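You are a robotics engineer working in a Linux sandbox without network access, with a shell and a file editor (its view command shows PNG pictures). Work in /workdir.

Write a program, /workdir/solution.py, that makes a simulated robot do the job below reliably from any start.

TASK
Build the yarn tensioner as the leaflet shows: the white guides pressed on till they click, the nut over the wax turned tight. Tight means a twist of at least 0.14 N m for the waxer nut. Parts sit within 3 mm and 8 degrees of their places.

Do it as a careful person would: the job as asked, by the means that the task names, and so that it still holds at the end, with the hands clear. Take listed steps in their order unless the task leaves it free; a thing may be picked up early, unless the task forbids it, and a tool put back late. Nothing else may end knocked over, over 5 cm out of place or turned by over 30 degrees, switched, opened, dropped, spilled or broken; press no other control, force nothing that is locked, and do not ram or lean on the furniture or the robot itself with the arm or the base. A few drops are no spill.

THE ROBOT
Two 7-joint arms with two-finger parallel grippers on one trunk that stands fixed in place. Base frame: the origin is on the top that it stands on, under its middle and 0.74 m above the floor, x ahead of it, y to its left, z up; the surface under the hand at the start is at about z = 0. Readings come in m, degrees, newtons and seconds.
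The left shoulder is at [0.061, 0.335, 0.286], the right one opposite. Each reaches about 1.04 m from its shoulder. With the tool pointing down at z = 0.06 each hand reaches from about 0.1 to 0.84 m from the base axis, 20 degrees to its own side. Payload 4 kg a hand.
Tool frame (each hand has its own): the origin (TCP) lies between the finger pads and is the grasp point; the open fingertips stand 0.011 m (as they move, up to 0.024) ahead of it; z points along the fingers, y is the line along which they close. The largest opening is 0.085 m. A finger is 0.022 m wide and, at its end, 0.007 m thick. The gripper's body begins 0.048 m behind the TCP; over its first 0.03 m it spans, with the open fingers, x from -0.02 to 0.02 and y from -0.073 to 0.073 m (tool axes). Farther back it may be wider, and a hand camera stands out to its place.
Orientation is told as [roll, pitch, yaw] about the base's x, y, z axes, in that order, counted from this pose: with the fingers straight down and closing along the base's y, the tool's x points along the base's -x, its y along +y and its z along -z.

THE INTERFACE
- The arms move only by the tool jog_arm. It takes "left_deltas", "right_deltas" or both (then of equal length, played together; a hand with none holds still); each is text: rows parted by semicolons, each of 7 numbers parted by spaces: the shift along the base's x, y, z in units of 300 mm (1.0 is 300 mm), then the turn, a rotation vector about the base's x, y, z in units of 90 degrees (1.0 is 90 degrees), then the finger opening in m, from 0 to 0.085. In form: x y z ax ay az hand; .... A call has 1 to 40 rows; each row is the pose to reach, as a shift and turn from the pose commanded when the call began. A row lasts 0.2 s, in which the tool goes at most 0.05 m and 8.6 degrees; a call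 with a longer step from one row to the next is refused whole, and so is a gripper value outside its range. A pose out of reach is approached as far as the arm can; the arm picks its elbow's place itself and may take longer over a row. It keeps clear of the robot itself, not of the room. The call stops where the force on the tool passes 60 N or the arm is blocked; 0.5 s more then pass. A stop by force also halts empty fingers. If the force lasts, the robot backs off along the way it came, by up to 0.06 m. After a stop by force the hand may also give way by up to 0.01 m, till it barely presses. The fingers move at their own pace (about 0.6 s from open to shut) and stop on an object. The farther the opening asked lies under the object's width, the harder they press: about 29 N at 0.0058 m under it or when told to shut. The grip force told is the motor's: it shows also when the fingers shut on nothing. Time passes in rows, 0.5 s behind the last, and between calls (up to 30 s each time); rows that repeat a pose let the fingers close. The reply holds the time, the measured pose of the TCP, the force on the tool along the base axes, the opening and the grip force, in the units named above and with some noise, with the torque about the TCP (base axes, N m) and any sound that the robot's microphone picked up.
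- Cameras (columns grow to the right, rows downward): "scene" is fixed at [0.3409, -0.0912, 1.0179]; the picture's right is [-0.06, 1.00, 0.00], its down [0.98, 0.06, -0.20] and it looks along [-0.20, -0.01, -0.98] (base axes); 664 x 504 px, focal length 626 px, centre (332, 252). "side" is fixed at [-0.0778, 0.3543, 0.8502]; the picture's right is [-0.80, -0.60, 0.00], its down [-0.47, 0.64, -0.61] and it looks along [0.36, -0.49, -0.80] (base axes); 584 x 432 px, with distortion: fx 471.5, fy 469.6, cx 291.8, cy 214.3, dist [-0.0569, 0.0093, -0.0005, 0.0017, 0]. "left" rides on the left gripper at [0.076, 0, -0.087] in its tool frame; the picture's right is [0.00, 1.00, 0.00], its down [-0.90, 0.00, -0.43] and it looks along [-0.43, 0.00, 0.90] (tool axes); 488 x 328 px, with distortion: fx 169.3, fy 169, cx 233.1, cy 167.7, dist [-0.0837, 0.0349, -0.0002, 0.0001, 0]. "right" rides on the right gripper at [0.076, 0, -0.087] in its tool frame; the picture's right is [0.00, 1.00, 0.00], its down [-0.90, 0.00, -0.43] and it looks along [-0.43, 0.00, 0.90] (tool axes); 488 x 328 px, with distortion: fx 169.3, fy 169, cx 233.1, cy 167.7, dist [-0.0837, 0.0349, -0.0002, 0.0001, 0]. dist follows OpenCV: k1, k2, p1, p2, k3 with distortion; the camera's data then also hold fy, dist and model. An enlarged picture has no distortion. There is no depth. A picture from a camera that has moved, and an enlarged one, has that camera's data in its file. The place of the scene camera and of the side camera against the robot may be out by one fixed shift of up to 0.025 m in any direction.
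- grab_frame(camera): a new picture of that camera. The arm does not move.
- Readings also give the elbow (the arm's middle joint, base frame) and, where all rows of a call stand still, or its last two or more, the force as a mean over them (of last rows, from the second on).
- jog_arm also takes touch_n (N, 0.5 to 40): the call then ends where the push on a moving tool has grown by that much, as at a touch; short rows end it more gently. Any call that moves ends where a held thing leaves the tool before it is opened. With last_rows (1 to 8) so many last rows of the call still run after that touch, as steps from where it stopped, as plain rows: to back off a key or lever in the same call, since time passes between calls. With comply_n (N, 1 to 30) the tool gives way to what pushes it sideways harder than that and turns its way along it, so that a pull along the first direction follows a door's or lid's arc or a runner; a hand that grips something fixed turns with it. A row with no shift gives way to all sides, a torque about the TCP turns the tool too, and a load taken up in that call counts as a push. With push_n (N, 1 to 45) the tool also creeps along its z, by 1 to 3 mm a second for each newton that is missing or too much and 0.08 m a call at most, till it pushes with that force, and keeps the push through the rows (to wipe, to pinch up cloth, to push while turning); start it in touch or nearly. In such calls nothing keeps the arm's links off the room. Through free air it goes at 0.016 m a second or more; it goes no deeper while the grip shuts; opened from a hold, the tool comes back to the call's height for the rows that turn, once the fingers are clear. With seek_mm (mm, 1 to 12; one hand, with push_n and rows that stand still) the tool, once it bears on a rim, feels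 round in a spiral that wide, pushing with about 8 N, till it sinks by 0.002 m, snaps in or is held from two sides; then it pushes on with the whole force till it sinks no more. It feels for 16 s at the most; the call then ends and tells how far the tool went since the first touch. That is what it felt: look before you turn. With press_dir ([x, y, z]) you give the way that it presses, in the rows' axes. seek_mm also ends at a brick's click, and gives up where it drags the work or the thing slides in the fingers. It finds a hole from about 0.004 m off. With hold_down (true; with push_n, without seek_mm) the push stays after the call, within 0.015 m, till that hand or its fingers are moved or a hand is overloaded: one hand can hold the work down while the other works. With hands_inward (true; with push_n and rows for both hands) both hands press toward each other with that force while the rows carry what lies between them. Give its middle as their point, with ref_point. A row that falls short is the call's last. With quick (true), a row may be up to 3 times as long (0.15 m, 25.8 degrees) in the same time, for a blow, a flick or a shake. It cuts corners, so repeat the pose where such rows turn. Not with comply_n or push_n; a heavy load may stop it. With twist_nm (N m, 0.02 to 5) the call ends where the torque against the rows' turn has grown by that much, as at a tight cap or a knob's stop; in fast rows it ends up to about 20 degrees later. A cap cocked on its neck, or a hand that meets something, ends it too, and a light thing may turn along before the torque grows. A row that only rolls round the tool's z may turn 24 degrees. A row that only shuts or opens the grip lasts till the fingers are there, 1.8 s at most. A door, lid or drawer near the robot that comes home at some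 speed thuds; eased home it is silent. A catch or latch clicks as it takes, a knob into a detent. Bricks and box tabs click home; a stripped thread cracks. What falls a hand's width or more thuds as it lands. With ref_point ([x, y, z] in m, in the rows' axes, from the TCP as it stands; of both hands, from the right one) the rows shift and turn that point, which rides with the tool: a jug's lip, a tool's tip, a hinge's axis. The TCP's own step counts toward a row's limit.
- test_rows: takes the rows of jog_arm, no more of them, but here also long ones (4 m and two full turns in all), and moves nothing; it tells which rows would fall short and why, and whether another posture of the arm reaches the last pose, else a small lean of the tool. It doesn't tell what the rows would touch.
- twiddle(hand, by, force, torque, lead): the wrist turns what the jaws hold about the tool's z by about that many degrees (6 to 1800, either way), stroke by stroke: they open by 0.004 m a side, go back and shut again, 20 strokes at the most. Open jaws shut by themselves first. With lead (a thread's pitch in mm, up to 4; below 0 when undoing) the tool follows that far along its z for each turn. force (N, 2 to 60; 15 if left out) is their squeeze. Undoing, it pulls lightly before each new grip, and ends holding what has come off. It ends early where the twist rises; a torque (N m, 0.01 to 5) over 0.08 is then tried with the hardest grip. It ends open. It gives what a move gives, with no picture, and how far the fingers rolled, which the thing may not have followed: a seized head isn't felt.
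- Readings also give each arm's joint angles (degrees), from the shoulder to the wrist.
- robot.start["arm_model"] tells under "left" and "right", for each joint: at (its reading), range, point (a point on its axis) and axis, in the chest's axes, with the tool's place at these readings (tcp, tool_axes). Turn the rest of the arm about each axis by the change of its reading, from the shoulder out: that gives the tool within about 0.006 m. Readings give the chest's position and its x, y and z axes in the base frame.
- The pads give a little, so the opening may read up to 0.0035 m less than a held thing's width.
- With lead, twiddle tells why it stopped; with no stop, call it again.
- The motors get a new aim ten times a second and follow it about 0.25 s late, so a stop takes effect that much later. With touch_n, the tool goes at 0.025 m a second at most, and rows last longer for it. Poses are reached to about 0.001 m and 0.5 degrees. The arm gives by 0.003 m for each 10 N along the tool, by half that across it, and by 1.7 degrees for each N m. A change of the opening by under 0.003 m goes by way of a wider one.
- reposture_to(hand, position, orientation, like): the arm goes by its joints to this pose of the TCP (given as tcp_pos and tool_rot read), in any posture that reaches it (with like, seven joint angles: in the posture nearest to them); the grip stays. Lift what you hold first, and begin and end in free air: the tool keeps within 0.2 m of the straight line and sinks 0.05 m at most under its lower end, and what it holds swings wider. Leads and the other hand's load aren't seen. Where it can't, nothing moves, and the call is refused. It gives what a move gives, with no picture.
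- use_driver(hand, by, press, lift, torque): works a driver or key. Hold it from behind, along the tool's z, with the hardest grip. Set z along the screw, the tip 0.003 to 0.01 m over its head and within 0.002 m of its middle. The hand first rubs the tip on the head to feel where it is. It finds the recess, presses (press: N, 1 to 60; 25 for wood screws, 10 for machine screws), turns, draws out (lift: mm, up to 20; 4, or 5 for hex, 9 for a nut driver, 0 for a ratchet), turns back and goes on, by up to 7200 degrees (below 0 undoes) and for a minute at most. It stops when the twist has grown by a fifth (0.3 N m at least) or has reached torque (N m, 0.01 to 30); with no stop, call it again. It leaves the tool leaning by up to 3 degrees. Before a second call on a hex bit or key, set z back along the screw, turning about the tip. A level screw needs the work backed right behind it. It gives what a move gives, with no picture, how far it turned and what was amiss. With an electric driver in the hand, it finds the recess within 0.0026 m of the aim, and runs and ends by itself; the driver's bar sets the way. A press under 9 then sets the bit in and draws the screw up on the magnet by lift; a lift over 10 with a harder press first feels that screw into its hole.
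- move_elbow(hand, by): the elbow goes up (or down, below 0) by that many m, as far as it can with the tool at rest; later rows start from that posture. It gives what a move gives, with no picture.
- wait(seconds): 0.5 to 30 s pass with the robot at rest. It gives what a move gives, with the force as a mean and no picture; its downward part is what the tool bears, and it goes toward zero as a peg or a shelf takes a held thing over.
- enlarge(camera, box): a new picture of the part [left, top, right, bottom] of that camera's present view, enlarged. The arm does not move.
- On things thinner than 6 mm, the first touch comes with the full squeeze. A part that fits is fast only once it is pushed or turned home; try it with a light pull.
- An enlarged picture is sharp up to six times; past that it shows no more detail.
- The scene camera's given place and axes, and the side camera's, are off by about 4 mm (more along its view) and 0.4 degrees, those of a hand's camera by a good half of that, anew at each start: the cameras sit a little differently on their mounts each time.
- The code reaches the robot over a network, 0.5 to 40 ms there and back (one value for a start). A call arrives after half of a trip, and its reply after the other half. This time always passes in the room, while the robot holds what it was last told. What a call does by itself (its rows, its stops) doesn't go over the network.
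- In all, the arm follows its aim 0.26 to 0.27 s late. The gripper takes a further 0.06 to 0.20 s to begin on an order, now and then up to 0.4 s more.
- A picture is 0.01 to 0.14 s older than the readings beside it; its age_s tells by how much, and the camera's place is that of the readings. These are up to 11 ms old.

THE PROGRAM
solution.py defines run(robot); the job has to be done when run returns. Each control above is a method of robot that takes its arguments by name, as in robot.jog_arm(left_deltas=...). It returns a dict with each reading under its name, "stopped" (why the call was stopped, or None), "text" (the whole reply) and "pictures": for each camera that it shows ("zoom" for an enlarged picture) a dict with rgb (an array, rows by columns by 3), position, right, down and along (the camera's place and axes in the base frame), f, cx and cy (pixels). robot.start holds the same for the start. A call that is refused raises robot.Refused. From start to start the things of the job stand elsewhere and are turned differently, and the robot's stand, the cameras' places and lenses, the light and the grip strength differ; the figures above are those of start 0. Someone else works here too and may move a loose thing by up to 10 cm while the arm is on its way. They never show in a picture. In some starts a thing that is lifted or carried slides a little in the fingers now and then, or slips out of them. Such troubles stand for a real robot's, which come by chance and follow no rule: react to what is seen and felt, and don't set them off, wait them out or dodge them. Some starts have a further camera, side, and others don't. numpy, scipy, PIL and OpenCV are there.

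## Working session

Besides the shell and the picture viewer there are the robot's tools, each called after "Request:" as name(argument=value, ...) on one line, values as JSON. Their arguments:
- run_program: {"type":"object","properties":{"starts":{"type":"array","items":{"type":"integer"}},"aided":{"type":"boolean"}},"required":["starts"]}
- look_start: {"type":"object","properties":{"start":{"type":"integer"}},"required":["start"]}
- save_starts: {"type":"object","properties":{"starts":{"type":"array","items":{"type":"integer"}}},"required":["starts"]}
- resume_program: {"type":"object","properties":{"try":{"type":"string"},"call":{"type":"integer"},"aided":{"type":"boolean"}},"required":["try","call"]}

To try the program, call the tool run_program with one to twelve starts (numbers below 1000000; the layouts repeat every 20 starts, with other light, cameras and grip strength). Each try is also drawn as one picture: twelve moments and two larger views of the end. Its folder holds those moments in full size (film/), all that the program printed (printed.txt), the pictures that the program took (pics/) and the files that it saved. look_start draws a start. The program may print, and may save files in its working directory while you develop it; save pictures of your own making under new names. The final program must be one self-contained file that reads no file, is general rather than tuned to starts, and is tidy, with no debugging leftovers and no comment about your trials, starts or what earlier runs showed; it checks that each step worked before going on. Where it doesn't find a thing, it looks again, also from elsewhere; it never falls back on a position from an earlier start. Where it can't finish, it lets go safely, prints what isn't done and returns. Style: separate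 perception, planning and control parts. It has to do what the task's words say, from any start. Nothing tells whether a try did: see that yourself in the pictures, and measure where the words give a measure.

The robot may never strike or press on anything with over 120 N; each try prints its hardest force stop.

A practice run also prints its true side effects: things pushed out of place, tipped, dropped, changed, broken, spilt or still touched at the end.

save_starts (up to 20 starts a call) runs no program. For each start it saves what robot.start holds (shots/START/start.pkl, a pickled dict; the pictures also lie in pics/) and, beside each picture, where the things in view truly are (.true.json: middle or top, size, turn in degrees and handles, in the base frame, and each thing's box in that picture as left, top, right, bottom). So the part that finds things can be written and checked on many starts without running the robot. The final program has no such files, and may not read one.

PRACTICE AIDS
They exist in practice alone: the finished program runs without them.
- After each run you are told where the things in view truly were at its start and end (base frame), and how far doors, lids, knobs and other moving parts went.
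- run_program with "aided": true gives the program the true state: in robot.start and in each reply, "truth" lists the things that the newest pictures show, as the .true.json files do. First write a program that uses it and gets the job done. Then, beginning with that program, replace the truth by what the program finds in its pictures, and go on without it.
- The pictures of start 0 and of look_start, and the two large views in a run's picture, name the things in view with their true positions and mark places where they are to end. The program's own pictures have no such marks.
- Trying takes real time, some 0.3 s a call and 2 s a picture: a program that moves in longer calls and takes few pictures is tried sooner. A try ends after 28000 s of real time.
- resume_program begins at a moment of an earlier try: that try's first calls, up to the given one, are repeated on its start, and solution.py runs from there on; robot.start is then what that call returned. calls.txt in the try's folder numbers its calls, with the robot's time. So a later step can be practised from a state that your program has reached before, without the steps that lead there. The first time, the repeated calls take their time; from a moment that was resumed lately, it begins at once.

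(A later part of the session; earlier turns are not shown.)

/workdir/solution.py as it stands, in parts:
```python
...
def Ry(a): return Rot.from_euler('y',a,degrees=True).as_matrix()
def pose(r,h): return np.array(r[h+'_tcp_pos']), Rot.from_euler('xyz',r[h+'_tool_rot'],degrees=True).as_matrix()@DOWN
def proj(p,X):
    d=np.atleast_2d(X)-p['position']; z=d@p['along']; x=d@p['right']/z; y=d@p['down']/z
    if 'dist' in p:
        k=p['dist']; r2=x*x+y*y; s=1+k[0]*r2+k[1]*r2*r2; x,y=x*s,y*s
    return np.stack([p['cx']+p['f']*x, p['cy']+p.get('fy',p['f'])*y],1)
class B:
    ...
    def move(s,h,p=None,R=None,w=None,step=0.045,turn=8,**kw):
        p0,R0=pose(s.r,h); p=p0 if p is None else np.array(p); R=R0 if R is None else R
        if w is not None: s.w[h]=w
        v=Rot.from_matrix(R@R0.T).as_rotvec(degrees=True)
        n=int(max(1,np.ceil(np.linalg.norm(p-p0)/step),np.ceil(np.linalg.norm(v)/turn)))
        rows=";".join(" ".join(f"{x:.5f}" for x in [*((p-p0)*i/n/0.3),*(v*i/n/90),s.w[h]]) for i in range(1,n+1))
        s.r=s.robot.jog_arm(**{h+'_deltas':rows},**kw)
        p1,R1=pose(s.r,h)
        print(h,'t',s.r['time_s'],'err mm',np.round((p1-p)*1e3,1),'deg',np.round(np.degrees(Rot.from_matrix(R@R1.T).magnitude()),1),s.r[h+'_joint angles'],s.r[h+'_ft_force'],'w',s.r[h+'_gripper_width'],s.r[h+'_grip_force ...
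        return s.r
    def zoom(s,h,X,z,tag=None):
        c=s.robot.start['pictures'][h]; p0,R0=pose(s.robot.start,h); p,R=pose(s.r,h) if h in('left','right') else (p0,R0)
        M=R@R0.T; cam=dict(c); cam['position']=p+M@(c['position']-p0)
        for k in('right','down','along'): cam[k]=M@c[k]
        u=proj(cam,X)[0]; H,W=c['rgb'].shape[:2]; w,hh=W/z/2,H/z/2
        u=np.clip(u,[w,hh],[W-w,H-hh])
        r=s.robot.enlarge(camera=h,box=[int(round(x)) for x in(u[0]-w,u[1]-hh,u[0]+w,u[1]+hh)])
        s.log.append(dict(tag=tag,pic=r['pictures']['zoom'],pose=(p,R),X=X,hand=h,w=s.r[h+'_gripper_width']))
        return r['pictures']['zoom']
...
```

View /tmp/a.png

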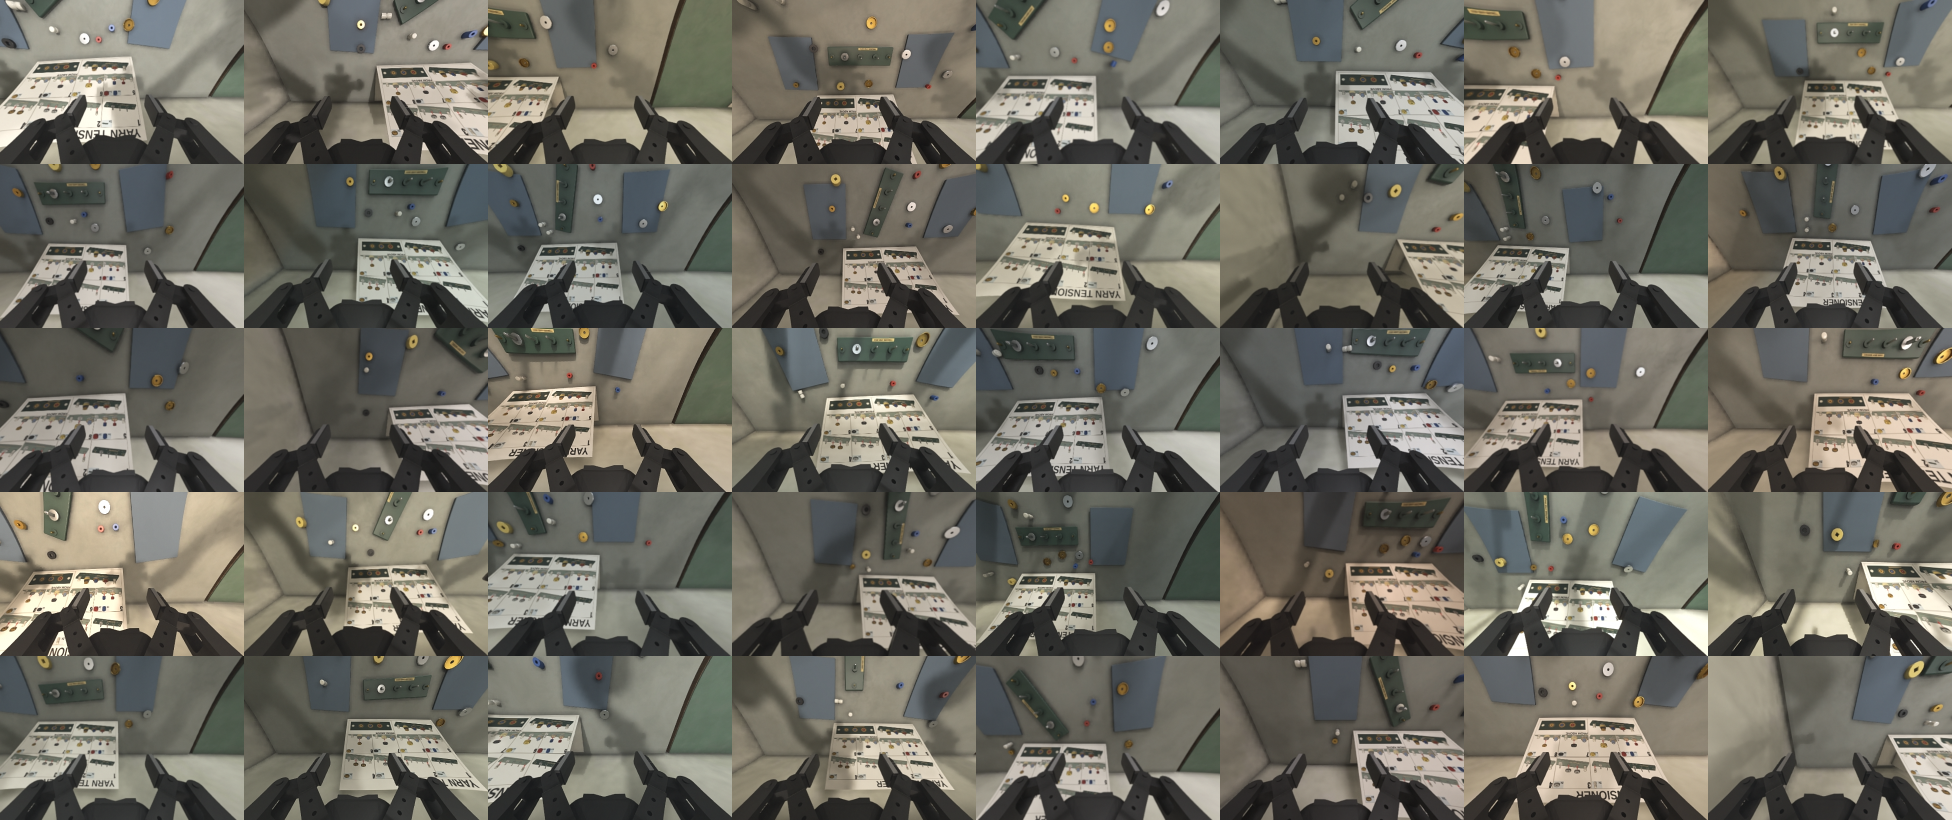

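```bash
cd /workdir/dev; cat > a_geometry.py <<'E'
"""Builds the yarn tensioner of the leaflet with a two-armed robot.

The file has five parts: the geometry of the job, perception (pictures to poses), planning
(poses to collision-free motions), control (motions to robot calls) and the job itself.
Lengths are in m and angles in degrees, in the robot's base frame unless a name says otherwise.
"""
from dataclasses import dataclass, field, replace

import cv2
import numpy as np
from scipy.spatial.transform import Rotation

# ======================================================================================
# Geometry
# ======================================================================================

MM = 0.001
UP = np.array([0.0, 0.0, 1.0])
TOOL_DOWN = np.diag([-1.0, 1.0, -1.0])
HANDS = ("left", "right")


def unit(v):
    v = np.asarray(v, float)
    return v / np.maximum(np.linalg.norm(v, axis=-1, keepdims=True), 1e-12)


def turn(axis, degrees):
    """Rotation matrix (or a stack of them) about an axis."""
    return Rotation.from_rotvec(np.multiply.outer(np.radians(degrees), unit(axis))).as_matrix()


def turn_between(a, b):
    """The smallest rotation that takes direction a to direction b."""
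    axis = np.cross(a, b)
    if np.linalg.norm(axis) < 1e-9:
        axis = frame_about(a)[:, 0]
    return turn(axis, angle_between(a, b))


def angle_between(a, b):
    return np.degrees(np.arccos(np.clip(np.sum(unit(a) * unit(b), axis=-1), -1, 1)))


def turn_size(a, b):
    """The angle of the rotation between two orientations."""
    return np.degrees(Rotation.from_matrix(a @ np.swapaxes(b, -1, -2)).magnitude())


def heading(degrees):
    a = np.radians(degrees)
    return np.stack([np.cos(a), np.sin(a), np.zeros_like(a)], axis=-1)


def frame_about(z, x_hint=None):
    """A right-handed frame with the given z axis and its x axis nearest to the hint."""
    z = unit(z)
    if x_hint is None:
        x_hint = np.eye(3)[np.argmin(np.abs(z))]
    y = unit(np.cross(z, x_hint))
    return np.column_stack([np.cross(y, z), y, z])


@dataclass(frozen=True)
class Pose:
    """A rigid placement: position p and rotation matrix R."""
    p: np.ndarray
    R: np.ndarray

    def __matmul__(self, other):
        return Pose(self.p + self.R @ other.p, self.R @ other.R)

    def inverse(self):
        return Pose(-self.R.T @ self.p, self.R.T)

    def apply(self, points):
        return np.asarray(points) @ self.R.T + self.p

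    def local(self, points):
        return (np.asarray(points) - self.p) @ self.R

    def shifted(self, by):
        return Pose(self.p + by, self.R)

    @property
    def axis(self):
        return self.R[:, 2]

E
cat > c_kin.py <<'E'

class Kinematics:
    """One arm as a ball shoulder, a hinged elbow and a ball wrist; all methods take stacks."""

    def __init__(self, model, chest):
        placed, points, axes = Pose(np.array(chest, float), np.eye(3)), [], []
        for point, axis, reading in zip(model["point"], model["axis"], model["at"]):
            points.append(placed.apply(point))
            axes.append(placed.R @ axis)
            R = turn(axis, -reading)
            placed = placed @ Pose(point - R @ point, R)
        heights = [points[1][2], points[3][2], points[5][2], placed.apply(model["tcp"])[2]]
        self.upper, self.fore, self.hand = np.diff(heights)
        self.shoulder = np.array([*points[0][:2], heights[0]])
        self.sign = np.sign([axis[1] + axis[2] for axis in axes])
        self.limits = np.array(model["range"], float)
        self.flange = placed.R @ np.array(model["tool_axes"]).T

    @staticmethod
    def _chain(angles):
        R = np.eye(3)
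        for i, angle in enumerate(angles):
            R = R @ turn([0, 1, 0] if i % 2 else UP, angle)
        return R

    def forward(self, joints):
        """Elbow, wrist, tool position and tool rotation for rows of joint angles."""
        a = (np.atleast_2d(joints) * self.sign).T
        elbow = self.shoulder + self.upper * self._chain(a[:2])[:, :, 2]
        wrist = elbow + self.fore * self._chain(a[:4])[:, :, 2]
        R = self._chain(a)
        return elbow, wrist, wrist + self.hand * R[:, :, 2], R @ self.flange

    def inverse(self, p, R, swivel=0.0):
        """Joint angles with the elbow up, swung out by swivel; NaN where out of reach."""
        p, R = np.reshape(p, (-1, 3)), np.reshape(R, (-1, 3, 3))
        span = p - self.hand * R[:, :, 2] - self.shoulder
        length, along = np.linalg.norm(span, axis=1), unit(span)
        bend = (length ** 2 - self.upper ** 2 - self.fore ** 2) / (2 * self.upper * self.fore)
        lift = np.arccos(np.clip((self.upper ** 2 + length ** 2 - self.fore ** 2)
                                 / (2 * self.upper * length), -1, 1))[:, None]
        above = unit(UP - along * along[:, 2:])
        swing = np.reshape(np.radians(swivel), (-1, 1))
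        out = np.cos(swing) * above + np.sin(swing) * np.cross(along, above)
        upper = np.cos(lift) * along + np.sin(lift) * out
        a1, a2 = self._aim(upper, along)
        fore = np.einsum("nij,ni->nj", self._chain([a1, a2]), span - self.upper * upper)
        a3 = np.degrees(np.arctan2(fore[:, 1], fore[:, 0]))
        a4 = np.degrees(np.arccos(np.clip(bend, -1, 1)))
        rest = np.swapaxes(self._chain([a1, a2, a3, a4]), 1, 2) @ R @ self.flange.T
        a5, a6 = self._aim(rest[:, :, 2], np.array([[1.0, 0, 0]]))
        rest = np.swapaxes(self._chain([a5, a6]), 1, 2) @ rest
        a7 = np.degrees(np.arctan2(rest[:, 1, 0], rest[:, 0, 0]))
        joints = np.column_stack([a1, a2, a3, a4, a5, a6, a7]) * self.sign
        joints[np.abs(bend) > 1] = np.nan
        return joints

    @staticmethod
    def _aim(direction, ahead):
        """Pan and tilt that point a z axis along direction, panning toward ahead."""
        side = np.where(np.sum(direction[:, :2] * ahead[:, :2], axis=1) < 0, -1.0, 1.0)
        return (np.degrees(np.arctan2(side * direction[:, 1], side * direction[:, 0])),
                side * np.degrees(np.arccos(np.clip(direction[:, 2], -1, 1))))

    def margin(self, joints):
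        """Each joint's distance from its nearer limit, negative where out of reach."""
        gaps = np.minimum(joints - self.limits[:, 0], self.limits[:, 1] - joints)
        return np.nan_to_num(gaps, nan=-180.0)

E
cat > xbase.py <<'E'
import pickle, time
np.set_printoptions(precision=4,suppress=True,linewidth=170)
def proj(p,X):
    d=np.atleast_2d(X)-p['position']; z=d@p['along']; x=d@p['right']/z; y=d@p['down']/z
    if 'dist' in p:
        k=p['dist']; r2=x*x+y*y; s=1+k[0]*r2+k[1]*r2*r2; x,y=x*s,y*s
    return np.stack([p['cx']+p['f']*x, p['cy']+p.get('fy',p['f'])*y],1)
def rpose(r,h): return Pose(np.array(r[h+'_tcp_pos']), Rotation.from_euler('xyz',r[h+'_tool_rot'],degrees=True).as_matrix()@TOOL_DOWN)
def down(yaw,lean=0):
    "tool x (camera) toward heading yaw; lean>0 lifts the camera side"
    return turn(UP,yaw)@turn([0,1,0],-lean)@np.diag([1.,-1,-1])
class B:
    def __init__(s,robot):
        s.robot=robot; s.r=robot.start; s.w={h:0.085 for h in HANDS}; s.log=[]
        s.k={h:Kinematics(robot.start['arm_model'][h],robot.start['chest position']) for h in HANDS}
    def pose(s,h): return rpose(s.r,h)
    def say(s,h,p,R,tag):
        P=s.pose(h); print(tag,h,'t',s.r['time_s'],'err',np.round((P.p-p)*1e3,1),np.round(turn_size(R,P.R),1),s.r[h+'_joint angles'],s.r[h+'_ft_force'],'w',s.r[h+'_gripper_width'],s.r[h+'_grip_force'],s.r['stopped'])
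    def rows(s,h,ps,Rs,**kw):
        for k in range(0,len(ps),40):
            P=s.pose(h)
            rows=";".join(" ".join(f"{x:.5f}" for x in [*((p-P.p)/0.3),*(Rotation.from_matrix(R@P.R.T).as_rotvec(degrees=True)/90),s.w[h]]) for p,R in zip(ps[k:k+40],Rs[k:k+40]))
            s.r=s.robot.jog_arm(**{h+'_deltas':rows},**kw)
    def move(s,h,p=None,R=None,w=None,step=0.03,hold=0,**kw):
        P=s.pose(h); p=P.p if p is None else np.array(p); R=P.R if R is None else R
        if w is not None: s.w[h]=w
        v=Rotation.from_matrix(R@P.R.T).as_rotvec()
        n=int(max(1,np.ceil(np.linalg.norm(p-P.p)/step),np.ceil(turn_size(R,P.R)/7)))
        f=np.r_[np.arange(1,n+1)/n,np.ones(hold)]
        s.rows(h,[P.p+(p-P.p)*x for x in f],[Rotation.from_rotvec(v*x).as_matrix()@P.R for x in f],**kw); s.say(h,p,R,'move')
        return s.r
    def go(s,h,p,R):
        k=s.k[h]; P=s.pose(h); q0=k.inverse(P.p,P.R)[0]; q1=k.inverse(p,R)[0]
        if k.margin(q1).min()<1: print('unreachable',q1); return False
        n=2
        while True:
            _,_,ps,Rs=k.forward(np.linspace(q0,q1,n))
            if np.linalg.norm(np.diff(ps,axis=0),axis=1).max()<0.04 and turn_size(Rs[1:],Rs[:-1]).max()<7.5: break
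            n+=1
        s.rows(h,ps[1:],Rs[1:]); print(' plan',np.round(q1,1)); s.say(h,p,R,'go'); return True
    def repost(s,h,p,R,sw=0):
        q=s.k[h].inverse(p,R,sw)[0]; print(' plan',np.round(q,1))
        s.r=s.robot.reposture_to(hand=h,position=list(map(float,p)),orientation=list(map(float,Rotation.from_matrix(R@TOOL_DOWN.T).as_euler('xyz',degrees=True))),like=list(map(float,q))); s.say(h,p,R,'repost')
    def zoom(s,h,X,z,tag=None):
        c=s.robot.start['pictures'][h]; cam=dict(c)
        if h in HANDS:
            M=s.pose(h)@rpose(s.robot.start,h).inverse(); cam['position']=M.apply(c['position'])
            for k in('right','down','along'): cam[k]=M.R@c[k]
        u=proj(cam,X)[0]; H,W=c['rgb'].shape[:2]; w,hh=W/z/2,H/z/2
        u=np.clip(u,[w,hh],[W-w,H-hh])
        r=s.robot.enlarge(camera=h,box=[int(round(x)) for x in(u[0]-w,u[1]-hh,u[0]+w,u[1]+hh)])
        s.log.append(dict(tag=tag,pic=r['pictures']['zoom'],pose={g:(rpose(r if g+'_tcp_pos' in r else s.r,g).p,rpose(r if g+'_tcp_pos' in r else s.r,g).R) for g in HANDS},X=X,hand=h,w={g:s.r[g+'_gripper_width'] for g in HANDS},truth=r.get('truth')))
        return r['pictures']['zoom']
E
cat > ex3.py <<'E'
def run(robot):
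    b=B(robot); T=robot.start['truth']; t0=time.time()
    try:
        b.repost('left',[0.3,0.42,0.25],down(20)); print(b.r['text'])
        b.repost('right',[0.35,-0.25,0.25],down(20))
        h='right'
        show=np.array([0.38,0.08,0.3])
        def present(tag,z=6,X=None):
            b.go(h,[0.38,-0.05,0.25],down(50))
            b.go(h,show,down(50,90)); b.zoom('scene',show,z,tag+' top')
            b.go(h,show,down(50,90)@turn(UP,-90)); b.zoom('scene',show,z,tag+' side')
            if z>4:
                b.go(h,show+[0,0,.1],down(50,115)@turn(UP,-90)); b.zoom('side',show+[0,0,.1],z,tag+' under')
            b.go(h,[0.38,-0.05,0.25],down(50))
        b.go(h,[0.38,-0.05,0.25],down(50))
        for w in(0.085,0.04):
            b.w[h]=w
            b.go(h,show,down(50,90)); b.zoom('scene',show-0.09*heading(50),2.5,'hand top')
            b.go(h,show,down(50,90)@turn(UP,-90)); b.zoom('scene',show-0.09*heading(50),2.5,'hand side')
        b.go(h,[0.38,-0.05,0.25],down(50))
        b.go(h,[0.37,-0.37,0.1],down(0))
        for w in(0.085,0.06,0.04,0.02,0.0):
            b.move(h,[0.40,-0.37,0.045],w=w,hold=4); b.move(h,[0.40,-0.37,0.01],step=0.002,touch_n=2); print('touch',w,b.pose(h).p)
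        b.move(h,[0.40,-0.37,0.1],w=0.06)
        for name,c,wd,top in[('guide',(0.426,-0.093,0),.018,.036),('nut',(0.315,-0.292,.009),.027,.015),('disc',(0.46,0.001,0),.04,.01),('cup',(0.214,0.025,0),.04,.01),('wax',(0.222,-0.124,0),.038,.018),('cover',(0.425,-0.219,0),.034,.01),('blue',(0.397,-0.039,0),.022,.023)]:
            c=np.array(c); yaw=90 if name in('guide','disc','cup','wax') else 20 if name!='blue' else 130
            z=max(0.025,top+0.012)
            b.w[h]=wd+0.016
            b.go(h,c+[0,0,0.12],down(yaw)); b.move(h,c+[0,0,0.06]); b.zoom(h,c+[0,0,top/2],6,name+' hover')
            b.move(h,c+[0,0,z],step=0.01); b.move(h,w=wd-0.008,hold=3); P=b.pose(h); b.zoom(h,c+[0,0,top/2],5,name+' grip')
            b.move(h,c+[0,0,0.12]); b.zoom(h,b.pose(h).p-[0,0,z-top/2],5,name+' held')
            present(name)
            b.go(h,c+[0,0,0.12],down(yaw)); b.move(h,P.p+[0,0,0.001],P.R,step=0.02); b.move(h,w=wd+0.016,hold=2); b.move(h,c+[0,0,0.12])
        for y in(-0.202,-0.142,-0.082,-0.022,0.038):
            b.w[h]=0.085
            b.go(h,[0.315+0.005,y,0.115],down(0)); b.zoom(h,[0.315,y,0.04],6,'bed')
            b.go(h,[0.315+0.055,y,0.09],down(0,-30)); b.zoom(h,[0.315,y,0.04],5,'bedlow')
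    finally:
        pickle.dump((b.log,T),open('log.pkl','wb')); print(time.time()-t0)
E
cat a_geometry.py c_kin.py xbase.py ex3.py > ../solution.py; cd ..; python3 -c "
from solution import *
for i in (0,3,9):
  s=pickle.load(open(f'shots/{i}/start.pkl','rb'))
  for h in HANDS:
    k=Kinematics(s['arm_model'][h],s['chest position']); e,w,p,R=k.forward(s[h+'_joint angles']); print(k.shoulder,k.upper,k.fore,k.hand,p-s[h+'_tcp_pos'],e-s[h+'_elbow'])
    q=k.inverse(p,R,30); print(q,k.forward(q)[2]-p,turn_size(k.forward(q)[3],R))
show=np.array([0.38,0.08,0.3])
print(k.inverse(show,down(50,90)),k.inverse(show,down(50,90)@turn(UP,-90)),k.inverse(show+[0,0,.1],down(50,115)@turn(UP,-90)))
"
```

```text
[0.06   0.33   0.2858] 0.4208432899529246 0.31440393175268444 0.30949999539162265 [[ 0.0056 -0.0022 -0.0022]] [[ 0.0019 -0.0062 -0.004 ]]
[[ 64.8821  30.395   55.2323  82.0082 -24.9982  80.4098 170.7483]] [[-0.  0. -0.]] [0.]
[ 0.06   -0.33    0.2858] 0.4207891233277296 0.3143291139939445 0.30950015661247865 [[-0.0034 -0.0133 -0.009 ]] [[-0.0055 -0.01   -0.0032]]
[[-57.5071  23.4129 -76.2081 100.9969  23.6119  74.4705 155.6999]] [[0. 0. 0.]] [0.0001]
[0.06   0.3299 0.286 ] 0.4208074607498829 0.3144144056832112 0.3094999692075333 [[-0.0012  0.0118 -0.0096]] [[-0.0068  0.0079 -0.0044]]
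[[  48.6718   27.1438   65.7267  100.8081  -26.4245   69.4273 -155.7239]] [[-0. -0. -0.]] [0.]
[ 0.06   -0.3301  0.286 ] 0.42079839682378123 0.31439010940225365 0.30950038833778915 [[ 0.008   0.0011 -0.003 ]] [[ 0.0063  0.0073 -0.0028]]
[[-12.2774  26.0793 -61.7935  81.6068  22.8538  85.7182 131.2773]] [[-0.  0.  0.]] [0.0001]
[0.0602 0.3301 0.2859] 0.42077779238235063 0.31436556089405987 0.30949997495457393 [[ 0.0096 -0.0001 -0.0037]] [[ 0.0068 -0.0072 -0.002 ]]
[[  48.5402   26.8198   60.2717   81.0009  -23.1629   85.3096 -169.1173]] [[-0. -0.  0.]] [0.]
[ 0.0602 -0.3299  0.2859] 0.42079941516620084 0.3143668704499468 0.3094999399414422 [[ 0.0074  0.0014 -0.0029]] [[0.0043 0.0056 0.0017]]
[[ -5.5432  28.6889 -57.4579  81.4963  24.1045  82.8115 128.3014]] [[0. 0. 0.]] [0.]
[[  55.0323   39.8863   -0.      150.9248   -5.125  -100.7663   -0.963 ]] [[  55.0323   39.8863   -0.      150.9248   -5.1255 -100.7712   89.0369]] [[  54.4245   46.2372    0.      145.5332   -5.0081 -126.7332   88.8699]]
```

```bash
cd /workdir/dev; python3 - <<'E'
s=open('ex3.py').read()
s=s.replace("b.repost('left',[0.3,0.42,0.25],down(20)); print(b.r['text'])","b.repost('left',[0.35,0.42,0.25],down(20)); print(b.r['text']); b.go('left',[0.02,0.66,0.25],down(100))")
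s=s.replace("show=np.array([0.38,0.08,0.3])","show=np.array([0.38,0.17,0.3])").replace("down(50,90)","down(80,90)").replace("heading(50)","heading(80)")
s=s.replace("b.go(h,show+[0,0,.1],down(50,115)@turn(UP,-90)); b.zoom('side',show+[0,0,.1],z,tag+' under')","b.zoom('side',show,z,tag+' under')")
open('ex3.py','w').write(s)
E
cat a_geometry.py c_kin.py xbase.py ex3.py > ../solution.py; cd ..; python3 -c "
from solution import *
s=pickle.load(open(f'shots/4/start.pkl','rb'));h='right'
k=Kinematics(s['arm_model'][h],s['chest position'])
show=np.array([0.38,0.17,0.3])
print(k.inverse(show,down(80,90)),k.inverse(show,down(80,90)@turn(UP,-90)))
"
```

```text
[[ 36.2325  39.9348  -0.     129.0694  44.2941 -82.0855  -7.6538]] [[ 36.2325  39.9348  -0.     129.0694  44.3006 -82.0868  82.3453]]
```

Request:
run_program(starts=[4], aided=true)

```text
start 4: the program ran to its end; ended at 287 s after 178 calls; force stops 0; side effects: none; picture: runs/004_start4/film.png
truly, at the start (base frame, m): tensioner bed middle [0.315, -0.082, 0.032], turned -90.0 degrees; steel tension disc middle [0.587, 0.276, 0.005], turned -114.0 degrees; brass tension cup middle [0.469, 0.37, 0.005], turned 146.0 degrees; red tension weight middle [0.253, 0.31, 0.012], turned 89.0 degrees; steel tension disc middle [0.46, 0.001, 0.005], turned 98.0 degrees; brass tension cup middle [0.214, 0.025, 0.005], turned 140.0 degrees; blue tension weight middle [0.397, -0.039, 0.012], turned 118.0 degrees; wax roll middle [0.222, -0.124, 0.009], turned 155.0 degrees; wax cover middle [0.425, -0.219, 0.005], turned 147.0 degrees; porcelain yarn guide middle [0.243, -0.37, 0.027], turned 110.0 degrees; porcelain yarn guide middle [0.426, -0.093, 0.018], turned -31.0 degrees; waxer nut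 middle [0.315, -0.292, 0.017], turned -154.0 degrees; tensioner leaflet middle [0.643, -0.056, 0.133], turned -91.0 degrees; waxer parts board middle [0.362, -0.363, 0.005], turned -93.0 degrees; disc board middle [0.343, 0.223, 0.005], turned -80.0 degrees
truly, at the end (base frame, m): tensioner bed middle [0.315, -0.082, 0.032], turned -90.0 degrees; steel tension disc middle [0.587, 0.276, 0.005], turned -114.0 degrees; brass tension cup middle [0.469, 0.37, 0.005], turned 146.0 degrees; red tension weight middle [0.253, 0.31, 0.012], turned 89.0 degrees; steel tension disc middle [0.461, -0.001, 0.005], turned 98.0 degrees; brass tension cup middle [0.215, 0.025, 0.005], turned 139.0 degrees; blue tension weight middle [0.398, -0.038, 0.012], turned 120.0 degrees; wax roll middle [0.223, -0.123, 0.009], turned 155.0 degrees; wax cover middle [0.426, -0.218, 0.005], turned 148.0 degrees; porcelain yarn guide middle [0.243, -0.37, 0.027], turned 110.0 degrees; porcelain yarn guide middle [0.427, -0.093, 0.018], turned -31.0 degrees; waxer nut middle [0.316, -0.293, 0.017], turned -155.0 degrees; disc board middle [0.343, 0.223, 0.005], turned -80.0 degrees; tensioner leaflet middle [0.643, -0.056, 0.133], turned -91.0 degrees; waxer parts board middle [0.362, -0.363, 0.005], turned -93.0 degrees
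 41.1, -58.0, 110.0] [0.5, -0.2, 0.3] w 0.0216 23.2 None
 plan [41.2 18.9 -0.  94.4  0.  66.7  8.8]
go right t 261.8 err [-0.2 -0.1 -0.9] 0.1 [76.4, 23.6, 50.6, 95.8, -19.4, 69.8, 28.7] [-0.2, -0.5, -0.5] w 0.0216 23.7 None
 plan [ 40.8  31.1   0.  102.5  -0.   46.4  89.2]
go right t 264.6 err [ 1.  -0.6  1.6] 0.5 [56.6, 31.9, 23.7, 103.2, -16.9, 48.1, 104.9] [-1.2, -0.1, -0.2] w 0.0216 23.4 None
move right t 266.1 err [-1.1  0.5  0.1] 0.1 [54.5, 41.1, 19.9, 106.6, -21.9, 36.0, 108.8] [-0.8, -0.6, 0.0] w 0.0216 23.4 None
move right t 267.5 err [0.  0.1 0. ] 0.0 [54.5, 41.1, 19.9, 106.6, -21.9, 36.0, 108.8] [0.5, 0.1, -0.1] w 0.0382 0.0 None
move right t 268.6 err [ 0.4 -1.   1.5] 0.2 [57.6, 32.0, 24.7, 103.3, -16.9, 48.1, 105.2] [0.3, -0.4, -0.4] w 0.0382 0.2 None
 plan [ 26.2  16.6   0.  130.8   0.   32.6 -26.2]
go right t 272.9 err [ 0.2  0.7 -2.1] 0.6 [73.5, 26.1, 63.7, 132.6, -37.5, 41.4, 17.4] [-0.5, -0.2, 0.6] w 0.085 0.0 None
 plan [ 15.4  41.8  -0.   98.3  -8.2  69.1 -10.5]
go right t 274.5 err [ 0.4 -0.4 -0.2] 0.5 [45.5, 51.0, 50.2, 99.2, -35.1, 81.8, 20.0] [0.4, -0.2, 0.5] w 0.085 0.0 None
 plan [ 35.9  19.6   0.  125.5   0.   34.9 -35.9]
go right t 276.1 err [-0.8  0.2 -0.1] 0.3 [82.3, 29.9, 63.8, 127.4, -39.0, 45.2, 7.6] [-0.8, 0.1, -0.3] w 0.085 0.1 None
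 plan [ 22.   43.6  -0.   94.2 -11.4  70.7 -15.5]
go right t 277.7 err [0.  0.1 1.1] 0.4 [50.4, 51.7, 48.6, 95.2, -38.1, 84.3, 12.9] [0.4, 0.7, -0.6] w 0.085 0.0 None
 plan [ 43.6  23.3   0.  118.8   0.   37.9 -43.6]
go right t 279.3 err [ 0.2 -0.3 -0.9] 0.4 [86.5, 34.2, 61.9, 120.5, -40.9, 49.5, -0.5] [-0.3, -0.8, 0.3] w 0.085 0.0 None
 plan [ 28.1  46.   -0.   88.5 -14.2  73.  -20.5]
go right t 280.9 err [0.6 0.3 0.3] 0.3 [54.4, 53.5, 47.3, 89.6, -41.4, 87.1, 5.8] [-0.2, -1.2, -0.3] w 0.085 0.1 None
 plan [ 49.8  27.5  -0.  110.9   0.   41.7 -49.8]
go right t 282.6 err [-0.4 -1.6  0.2] 0.2 [89.6, 38.3, 60.3, 112.7, -41.9, 54.1, -8.0] [0.5, -0.2, 0.1] w 0.085 0.1 None
 plan [ 33.5  49.1  -0.   81.3 -16.5  75.9 -25.7]
go right t 284.2 err [-0.2  1.8  0.1] 0.5 [57.6, 55.9, 45.6, 81.9, -44.0, 90.2, -2.6] [0.5, -0.2, 0.7] w 0.085 0.1 None
 plan [ 54.8  32.1  -0.  101.7   0.   46.2 -54.8]
go right t 285.8 err [-0.2 -0.3 -0.4] 0.5 [90.6, 42.7, 58.2, 103.5, -42.9, 58.8, -15.4] [-0.1, -0.5, -0.6] w 0.085 0.0 None
 plan [ 38.4  53.    0.   72.3 -18.4  79.7 -31. ]
go right t 287.4 err [-0.5  1.  -1.3] 0.4 [59.5, 59.0, 44.1, 73.1, -47.1, 93.5, -10.4] [0.5, -0.5, -0.8] w 0.085 0.2 None
345.9348406791687
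```

```bash
cd /workdir; head -75 runs/004_start4/printed.txt | cut -c1-150 | grep -v -E "^(left|right)_|chest"; cat > dev/view.py <<'E'
import sys; sys.path.insert(0,'/workdir/dev')
exec(open('/workdir/dev/a_geometry.py').read()); exec(open('/workdir/dev/xbase.py').read())
def mont(ims,n,path,scale=1):
    H=max(i.shape[0] for i in ims);W=max(i.shape[1] for i in ims)
    ims=[cv2.copyMakeBorder(i,0,H-i.shape[0],0,W-i.shape[1],0) for i in ims]
    while len(ims)%n: ims.append(np.zeros_like(ims[0]))
    m=np.vstack([np.hstack(ims[k:k+n]) for k in range(0,len(ims),n)])
    if scale!=1: m=cv2.resize(m,None,fx=scale,fy=scale,interpolation=cv2.INTER_AREA if scale<1 else cv2.INTER_CUBIC)
    cv2.imwrite(path,m[...,::-1])
def plane(pic,o,a,b,ra,rb,res):
    A,Bb=np.meshgrid(np.arange(*ra,res),np.arange(*rb,res))
    u=proj(pic,(o+A[...,None]*a+Bb[...,None]*b).reshape(-1,3)).astype(np.float32).reshape(*A.shape,2)-.5
    return cv2.remap(pic['rgb'],u[...,0],u[...,1],cv2.INTER_CUBIC)
E
cd dev; python3 - <<'E'
from view import *
L,T=pickle.load(open('../runs/004_start4/log.pkl','rb'))
ims=[]
for l in L[:4]:
    p,R=l['pose']['right']; b=R[:,1] if 'top' in l['tag'] else R[:,0]
    im=plane(l['pic'],p,R[:,2],b,(-0.24,0.04),(-0.11,0.11),0.0005)
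    for x in range(0,561,40): cv2.line(im,(x,0),(x,8),(255,0,0)); 
    for y in range(20,441,40): cv2.line(im,(0,y),(8,y),(255,0,0))
    cv2.line(im,(480,0),(480,440),(0,255,0)); cv2.line(im,(0,220),(560,220),(0,255,0))
    ims.append(im)
mont(ims,2,'/tmp/a.png')
E
```

```text
 plan [-17.2   3.5   0.  114.3   0.   62.2  -2.8]
repost left t 8.1 err [ 0.6 -0.1  0.5] 0.2 [-11.7, 3.3, 5.9, 114.3, -0.1, 62.3, -2.3] [0.3, 1.0, 0.0] w 0.0853 0.0 None
time_s: 8.1
 plan [-96.9   7.2  -0.  110.    0.   62.8  -3.1]
go left t 11.8 err [-0.2 -1.2 -1.3] 0.2 [-61.3, 7.9, 40.9, 111.2, -5.8, 63.1, 4.7] [-0.7, 0.3, -1.1] w 0.0853 0.0 None
 plan [ 15.4   3.1  -0.  114.7   0.   62.2   4.6]
repost right t 19.3 err [-0.1  0.6 -0.3] 0.1 [9.3, 3.4, -6.2, 114.5, 0.4, 62.3, 4.3] [0.7, 0.1, 1.0] w 0.0852 0.0 None
 plan [41.2 18.9 -0.  94.4  0.  66.7  8.8]
go right t 21.1 err [ 0.  -0.3 -0.9] 0.0 [32.0, 19.6, -12.2, 94.1, 4.4, 66.7, 4.7] [0.0, -0.3, 0.3] w 0.0852 0.1 None
 plan [ 36.2  39.9  -0.  129.1  44.3 -82.1  -7.7]
go right t 25.2 err [-0.1  0.2  0.4] 0.1 [23.8, 41.5, -16.8, 128.6, 44.5, -74.3, 0.4] [0.0, 0.0, 0.4] w 0.0852 0.1 None
 plan [ 36.2  39.9  -0.  129.1  44.3 -82.1  82.3]
go right t 28.2 err [ 0.  -0.7  1.1] 0.2 [39.5, 39.8, 5.0, 129.1, 44.7, -84.3, 79.7] [-0.6, 0.6, 0.5] w 0.0852 0.0 None
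 plan [ 36.2  39.9  -0.  129.1  44.3 -82.1  -7.7]
go right t 31.3 err [ 0.4 -0.1 -0.1] 0.2 [23.4, 41.6, -17.2, 128.5, 44.6, -73.9, 0.2] [0.5, 0.2, 0.4] w 0.0404 0.0 None
 plan [ 36.2  39.9  -0.  129.1  44.3 -82.1  82.3]
go right t 34.5 err [ 0.3  0.1 -0.1] 0.2 [39.2, 39.8, 4.5, 128.9, 44.7, -83.8, 80.0] [0.8, -0.7, 1.3] w 0.0404 0.2 None
 plan [41.2 18.9 -0.  94.4  0.  66.7  8.8]
go right t 39.2 err [-0.8  0.6 -0.2] 0.1 [38.3, 19.1, -3.8, 94.3, 1.3, 66.7, 7.7] [0.4, -0.5, -0.7] w 0.0404 0.1 None
 plan [ -7.4  21.   -0.  128.    0.   31.    7.4]
go right t 42.0 err [ 0.6 -1.3 -0.1] 0.3 [1.2, 21.1, 11.8, 128.1, -8.6, 31.7, 17.0] [0.4, 0.2, 0.3] w 0.0404 0.1 None
move right t 44.0 err [-1.3  0.2 -0.1] 0.3 [-0.3, 31.6, 8.8, 125.9, -11.5, 23.4, 18.4] [-1.0, -0.5, -0.2] w 0.0854 0.0 None
move right t 47.5 err [0.7 1.1 9.9] 0.0 [-1.6, 35.6, 7.0, 126.2, -12.5, 19.0, 19.1] [-0.9, -0.5, 0.7] w 0.0854 0.1 stopped in row 15 (right hand): the
touch 0.085 [ 0.4007 -0.3689  0.0199]
move right t 49.1 err [-0.9 -0.6 -1. ] 0.2 [-0.7, 31.7, 8.5, 126.0, -11.4, 23.0, 18.5] [0.0, -0.6, 0.0] w 0.0604 0.0 None
move right t 51.7 err [ 0.9 -0.4 17.7] 0.0 [-1.5, 34.3, 7.3, 126.2, -12.1, 20.1, 19.0] [0.1, 0.4, 1.0] w 0.0604 0.0 stopped in row 10 (right hand): th
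touch 0.06 [ 0.4009 -0.3704  0.0277]
move right t 53.3 err [ 0.1  0.7 -0.5] 0.1 [-0.5, 31.7, 8.5, 125.7, -11.3, 23.3, 18.1] [-0.5, 0.5, -0.8] w 0.0405 0.0 None
move right t 55.6 err [-0.6  0.  21.4] 0.0 [-1.3, 33.7, 7.5, 126.3, -11.8, 20.7, 18.7] [-0.5, 0.1, 1.4] w 0.0405 0.0 stopped in row 9 (right hand): th
touch 0.04 [ 0.3994 -0.37    0.0314]
move right t 57.2 err [-0.1  0.1 -0.1] 0.0 [-0.6, 31.6, 8.4, 125.7, -11.1, 23.4, 18.1] [-0.3, 0.0, 0.3] w 0.0205 0.1 None
move right t 59.4 err [ 1.2  0.1 22.9] 0.0 [-1.2, 33.5, 7.6, 126.0, -11.6, 21.2, 18.5] [0.3, 0.0, 0.2] w 0.0205 0.0 stopped in row 8 (right hand): the
touch 0.02 [ 0.4012 -0.3699  0.0329]
move right t 61.0 err [-1.2 -0.6  0.2] 0.0 [-0.9, 31.5, 8.3, 125.9, -11.0, 23.3, 18.1] [-0.3, 0.5, 0.5] w 0.0 17.2 None
move right t 63.1 err [-0.6 -0.1 22.9] 0.0 [-1.4, 33.4, 7.5, 126.3, -11.6, 21.0, 18.5] [-0.2, 0.4, -0.1] w 0.0 13.8 stopped in row 8 (right hand): the
touch 0.0 [ 0.3994 -0.3701  0.0329]
move right t 64.8 err [ 0.4 -1.2  0.5] 0.1 [1.4, 23.6, 11.1, 123.1, -8.0, 34.0, 15.4] [0.2, -0.3, 0.4] w 0.0595 0.2 None
 plan [ 32.9  30.2   0.  104.3  -0.   45.5  57.1]
go right t 68.0 err [0.1 1.1 0.7] 0.5 [22.9, 31.3, -14.7, 103.7, 10.9, 46.4, 47.2] [-0.5, 0.0, -0.4] w 0.0336 0.1 None
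move right t 69.2 err [ 0.   0.6 -0.4] 0.2 [24.3, 37.7, -12.8, 106.8, 13.4, 37.0, 45.0] [0.4, 0.0, -0.4] w 0.0336 0.2 None
move right t 70.2 err [-0.1 -0.7 -0.3] 0.1 [24.5, 38.9, -12.3, 107.5, 13.9, 35.0, 44.6] [0.4, -0.1, 0.3] w 0.0336 0.0 None
move right t 72.0 err [ 0.  -0.1  0. ] 0.0 [24.5, 38.9, -12.3, 107.5, 13.9, 35.0, 44.6] [0.4, 0.5, -0.3] w 0.0181 17.8 None
move right t 73.2 err [-0.6  0.9  1. ] 0.1 [23.4, 31.1, -13.9, 103.8, 10.2, 46.2, 47.6] [0.4, -0.2, 1.0] w 0.0181 17.3 None
 plan [41.2 18.9 -0.  94.4  0.  66.7  8.8]
go right t 75.0 err [ 0.7  0.4 -1.2] 0.5 [35.5, 19.3, -7.1, 94.3, 2.1, 66.4, 6.8] [-0.1, 1.0, 0.3] w 0.0181 17.2 None
 plan [ 36.2  39.9  -0.  129.1  44.3 -82.1  -7.7]
go right t 79.1 err [-0.3 -1.8 -0.2] 0.3 [21.3, 42.3, -19.9, 128.8, 44.5, -73.3, 2.4] [-0.2, 0.3, -0.4] w 0.0181 17.3 None
 plan [ 36.2  39.9  -0.  129.1  44.3 -82.1  82.3]
go right t 82.1 err [ 0.3  0.8 -0.5] 0.4 [36.9, 40.2, 1.1, 128.9, 44.3, -82.9, 81.6] [-0.6, -0.5, -0.6] w 0.0181 17.1 None
 plan [41.2 18.9 -0.  94.4  0.  66.7  8.8]
go right t 87.0 err [-0.3  0.5 -0.6] 0.4 [42.3, 19.0, 1.9, 94.3, -0.9, 66.8, 10.1] [-0.2, -0.2, -0.7] w 0.0181 17.1 None
 plan [ 32.9  30.2   0.  104.3  -0.   45.5  57.1]
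go right t 88.8 err [-0.8 -0.6 -1.4] 0.2 [28.3, 30.5, -6.5, 104.4, 4.8, 45.4, 52.6] [0.1, -0.1, -0.1] w 0.0181 17.6 None
move right t 90.2 err [ 0.8 -0.7  1.6] 0.3 [28.9, 38.1, -5.6, 107.3, 6.5, 35.0, 51.2] [0.8, -0.1, -0.1] w 0.0181 17.5 None
move right t 91.6 err [0.  0.  0.2] 0.3 [28.9, 38.1, -5.6, 107.4, 6.6, 35.0, 51.4] [0.1, 1.0, -0.2] w 0.0341 0.0 None
move right t 92.7 err [-0.8  0.4  2.7] 0.1 [27.9, 30.3, -7.3, 103.9, 5.5, 46.2, 52.0] [0.3, 0.7, -0.4] w 0.0341 0.1 None
 plan [  8.5  11.2  -0.  134.7   0.   34.1  11.5]
```

View /tmp/a.png

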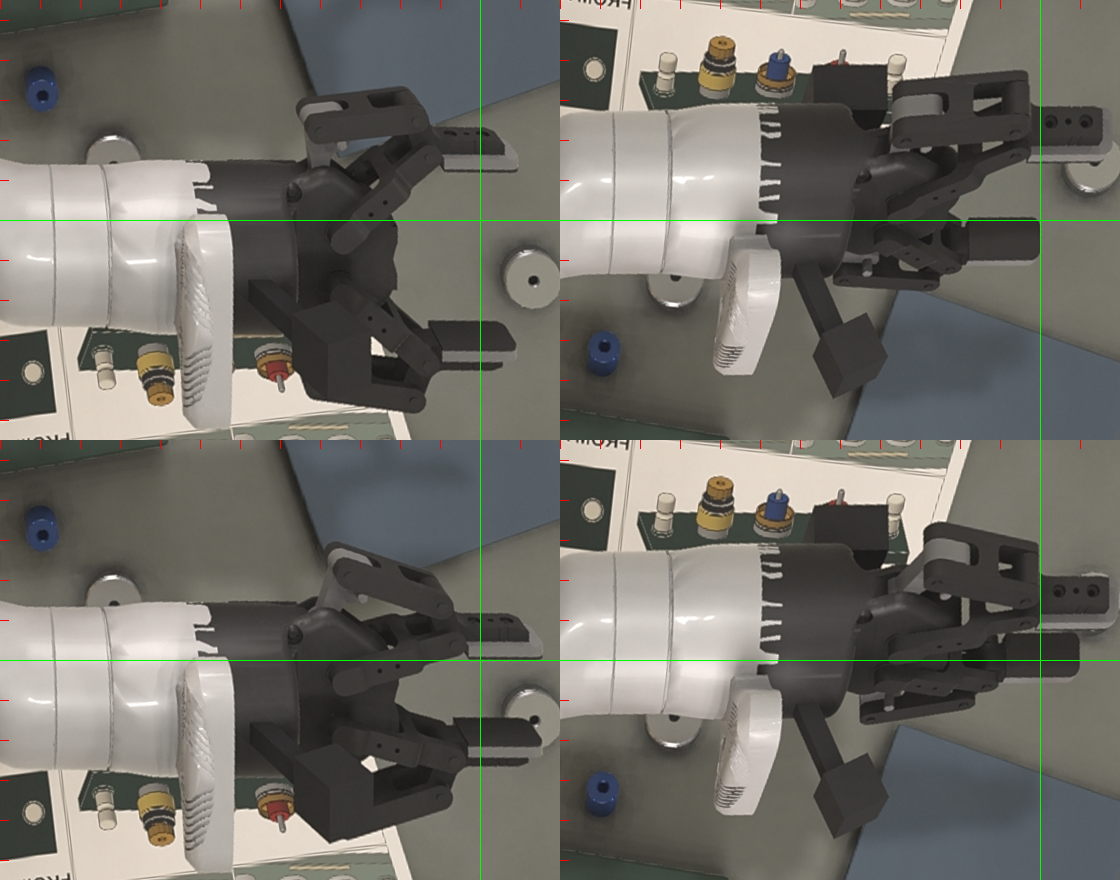

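```bash
cd /workdir/dev; python3 - <<'E'
from view import *
L,T=pickle.load(open('../runs/004_start4/log.pkl','rb'))
D={l['tag']:l for l in L}
ims=[]
for n in['guide','nut','disc','cup','wax','cover','blue']:
    for t in(' top',' under'):
        l=D[n+t]; im=l['pic']['rgb']; H,W=im.shape[:2]
        p,R=l['pose']['right']; u=proj(l['pic'],p+R[:,2]*0.02)[0].astype(int)
        x=np.clip(u[0]-170,0,W-340); y=np.clip(u[1]-170,0,H-340)
        ims.append(im[y:y+340,x:x+340])
mont(ims,5,'/tmp/a.png')
mont([D[n+' held']['pic']['rgb'] for n in['guide','nut','disc','cup','wax','cover']]+[L[k]['pic']['rgb'] for k in(-9,-7,-5)],3,'/tmp/b.png')
E
```

```text
(no output)
```

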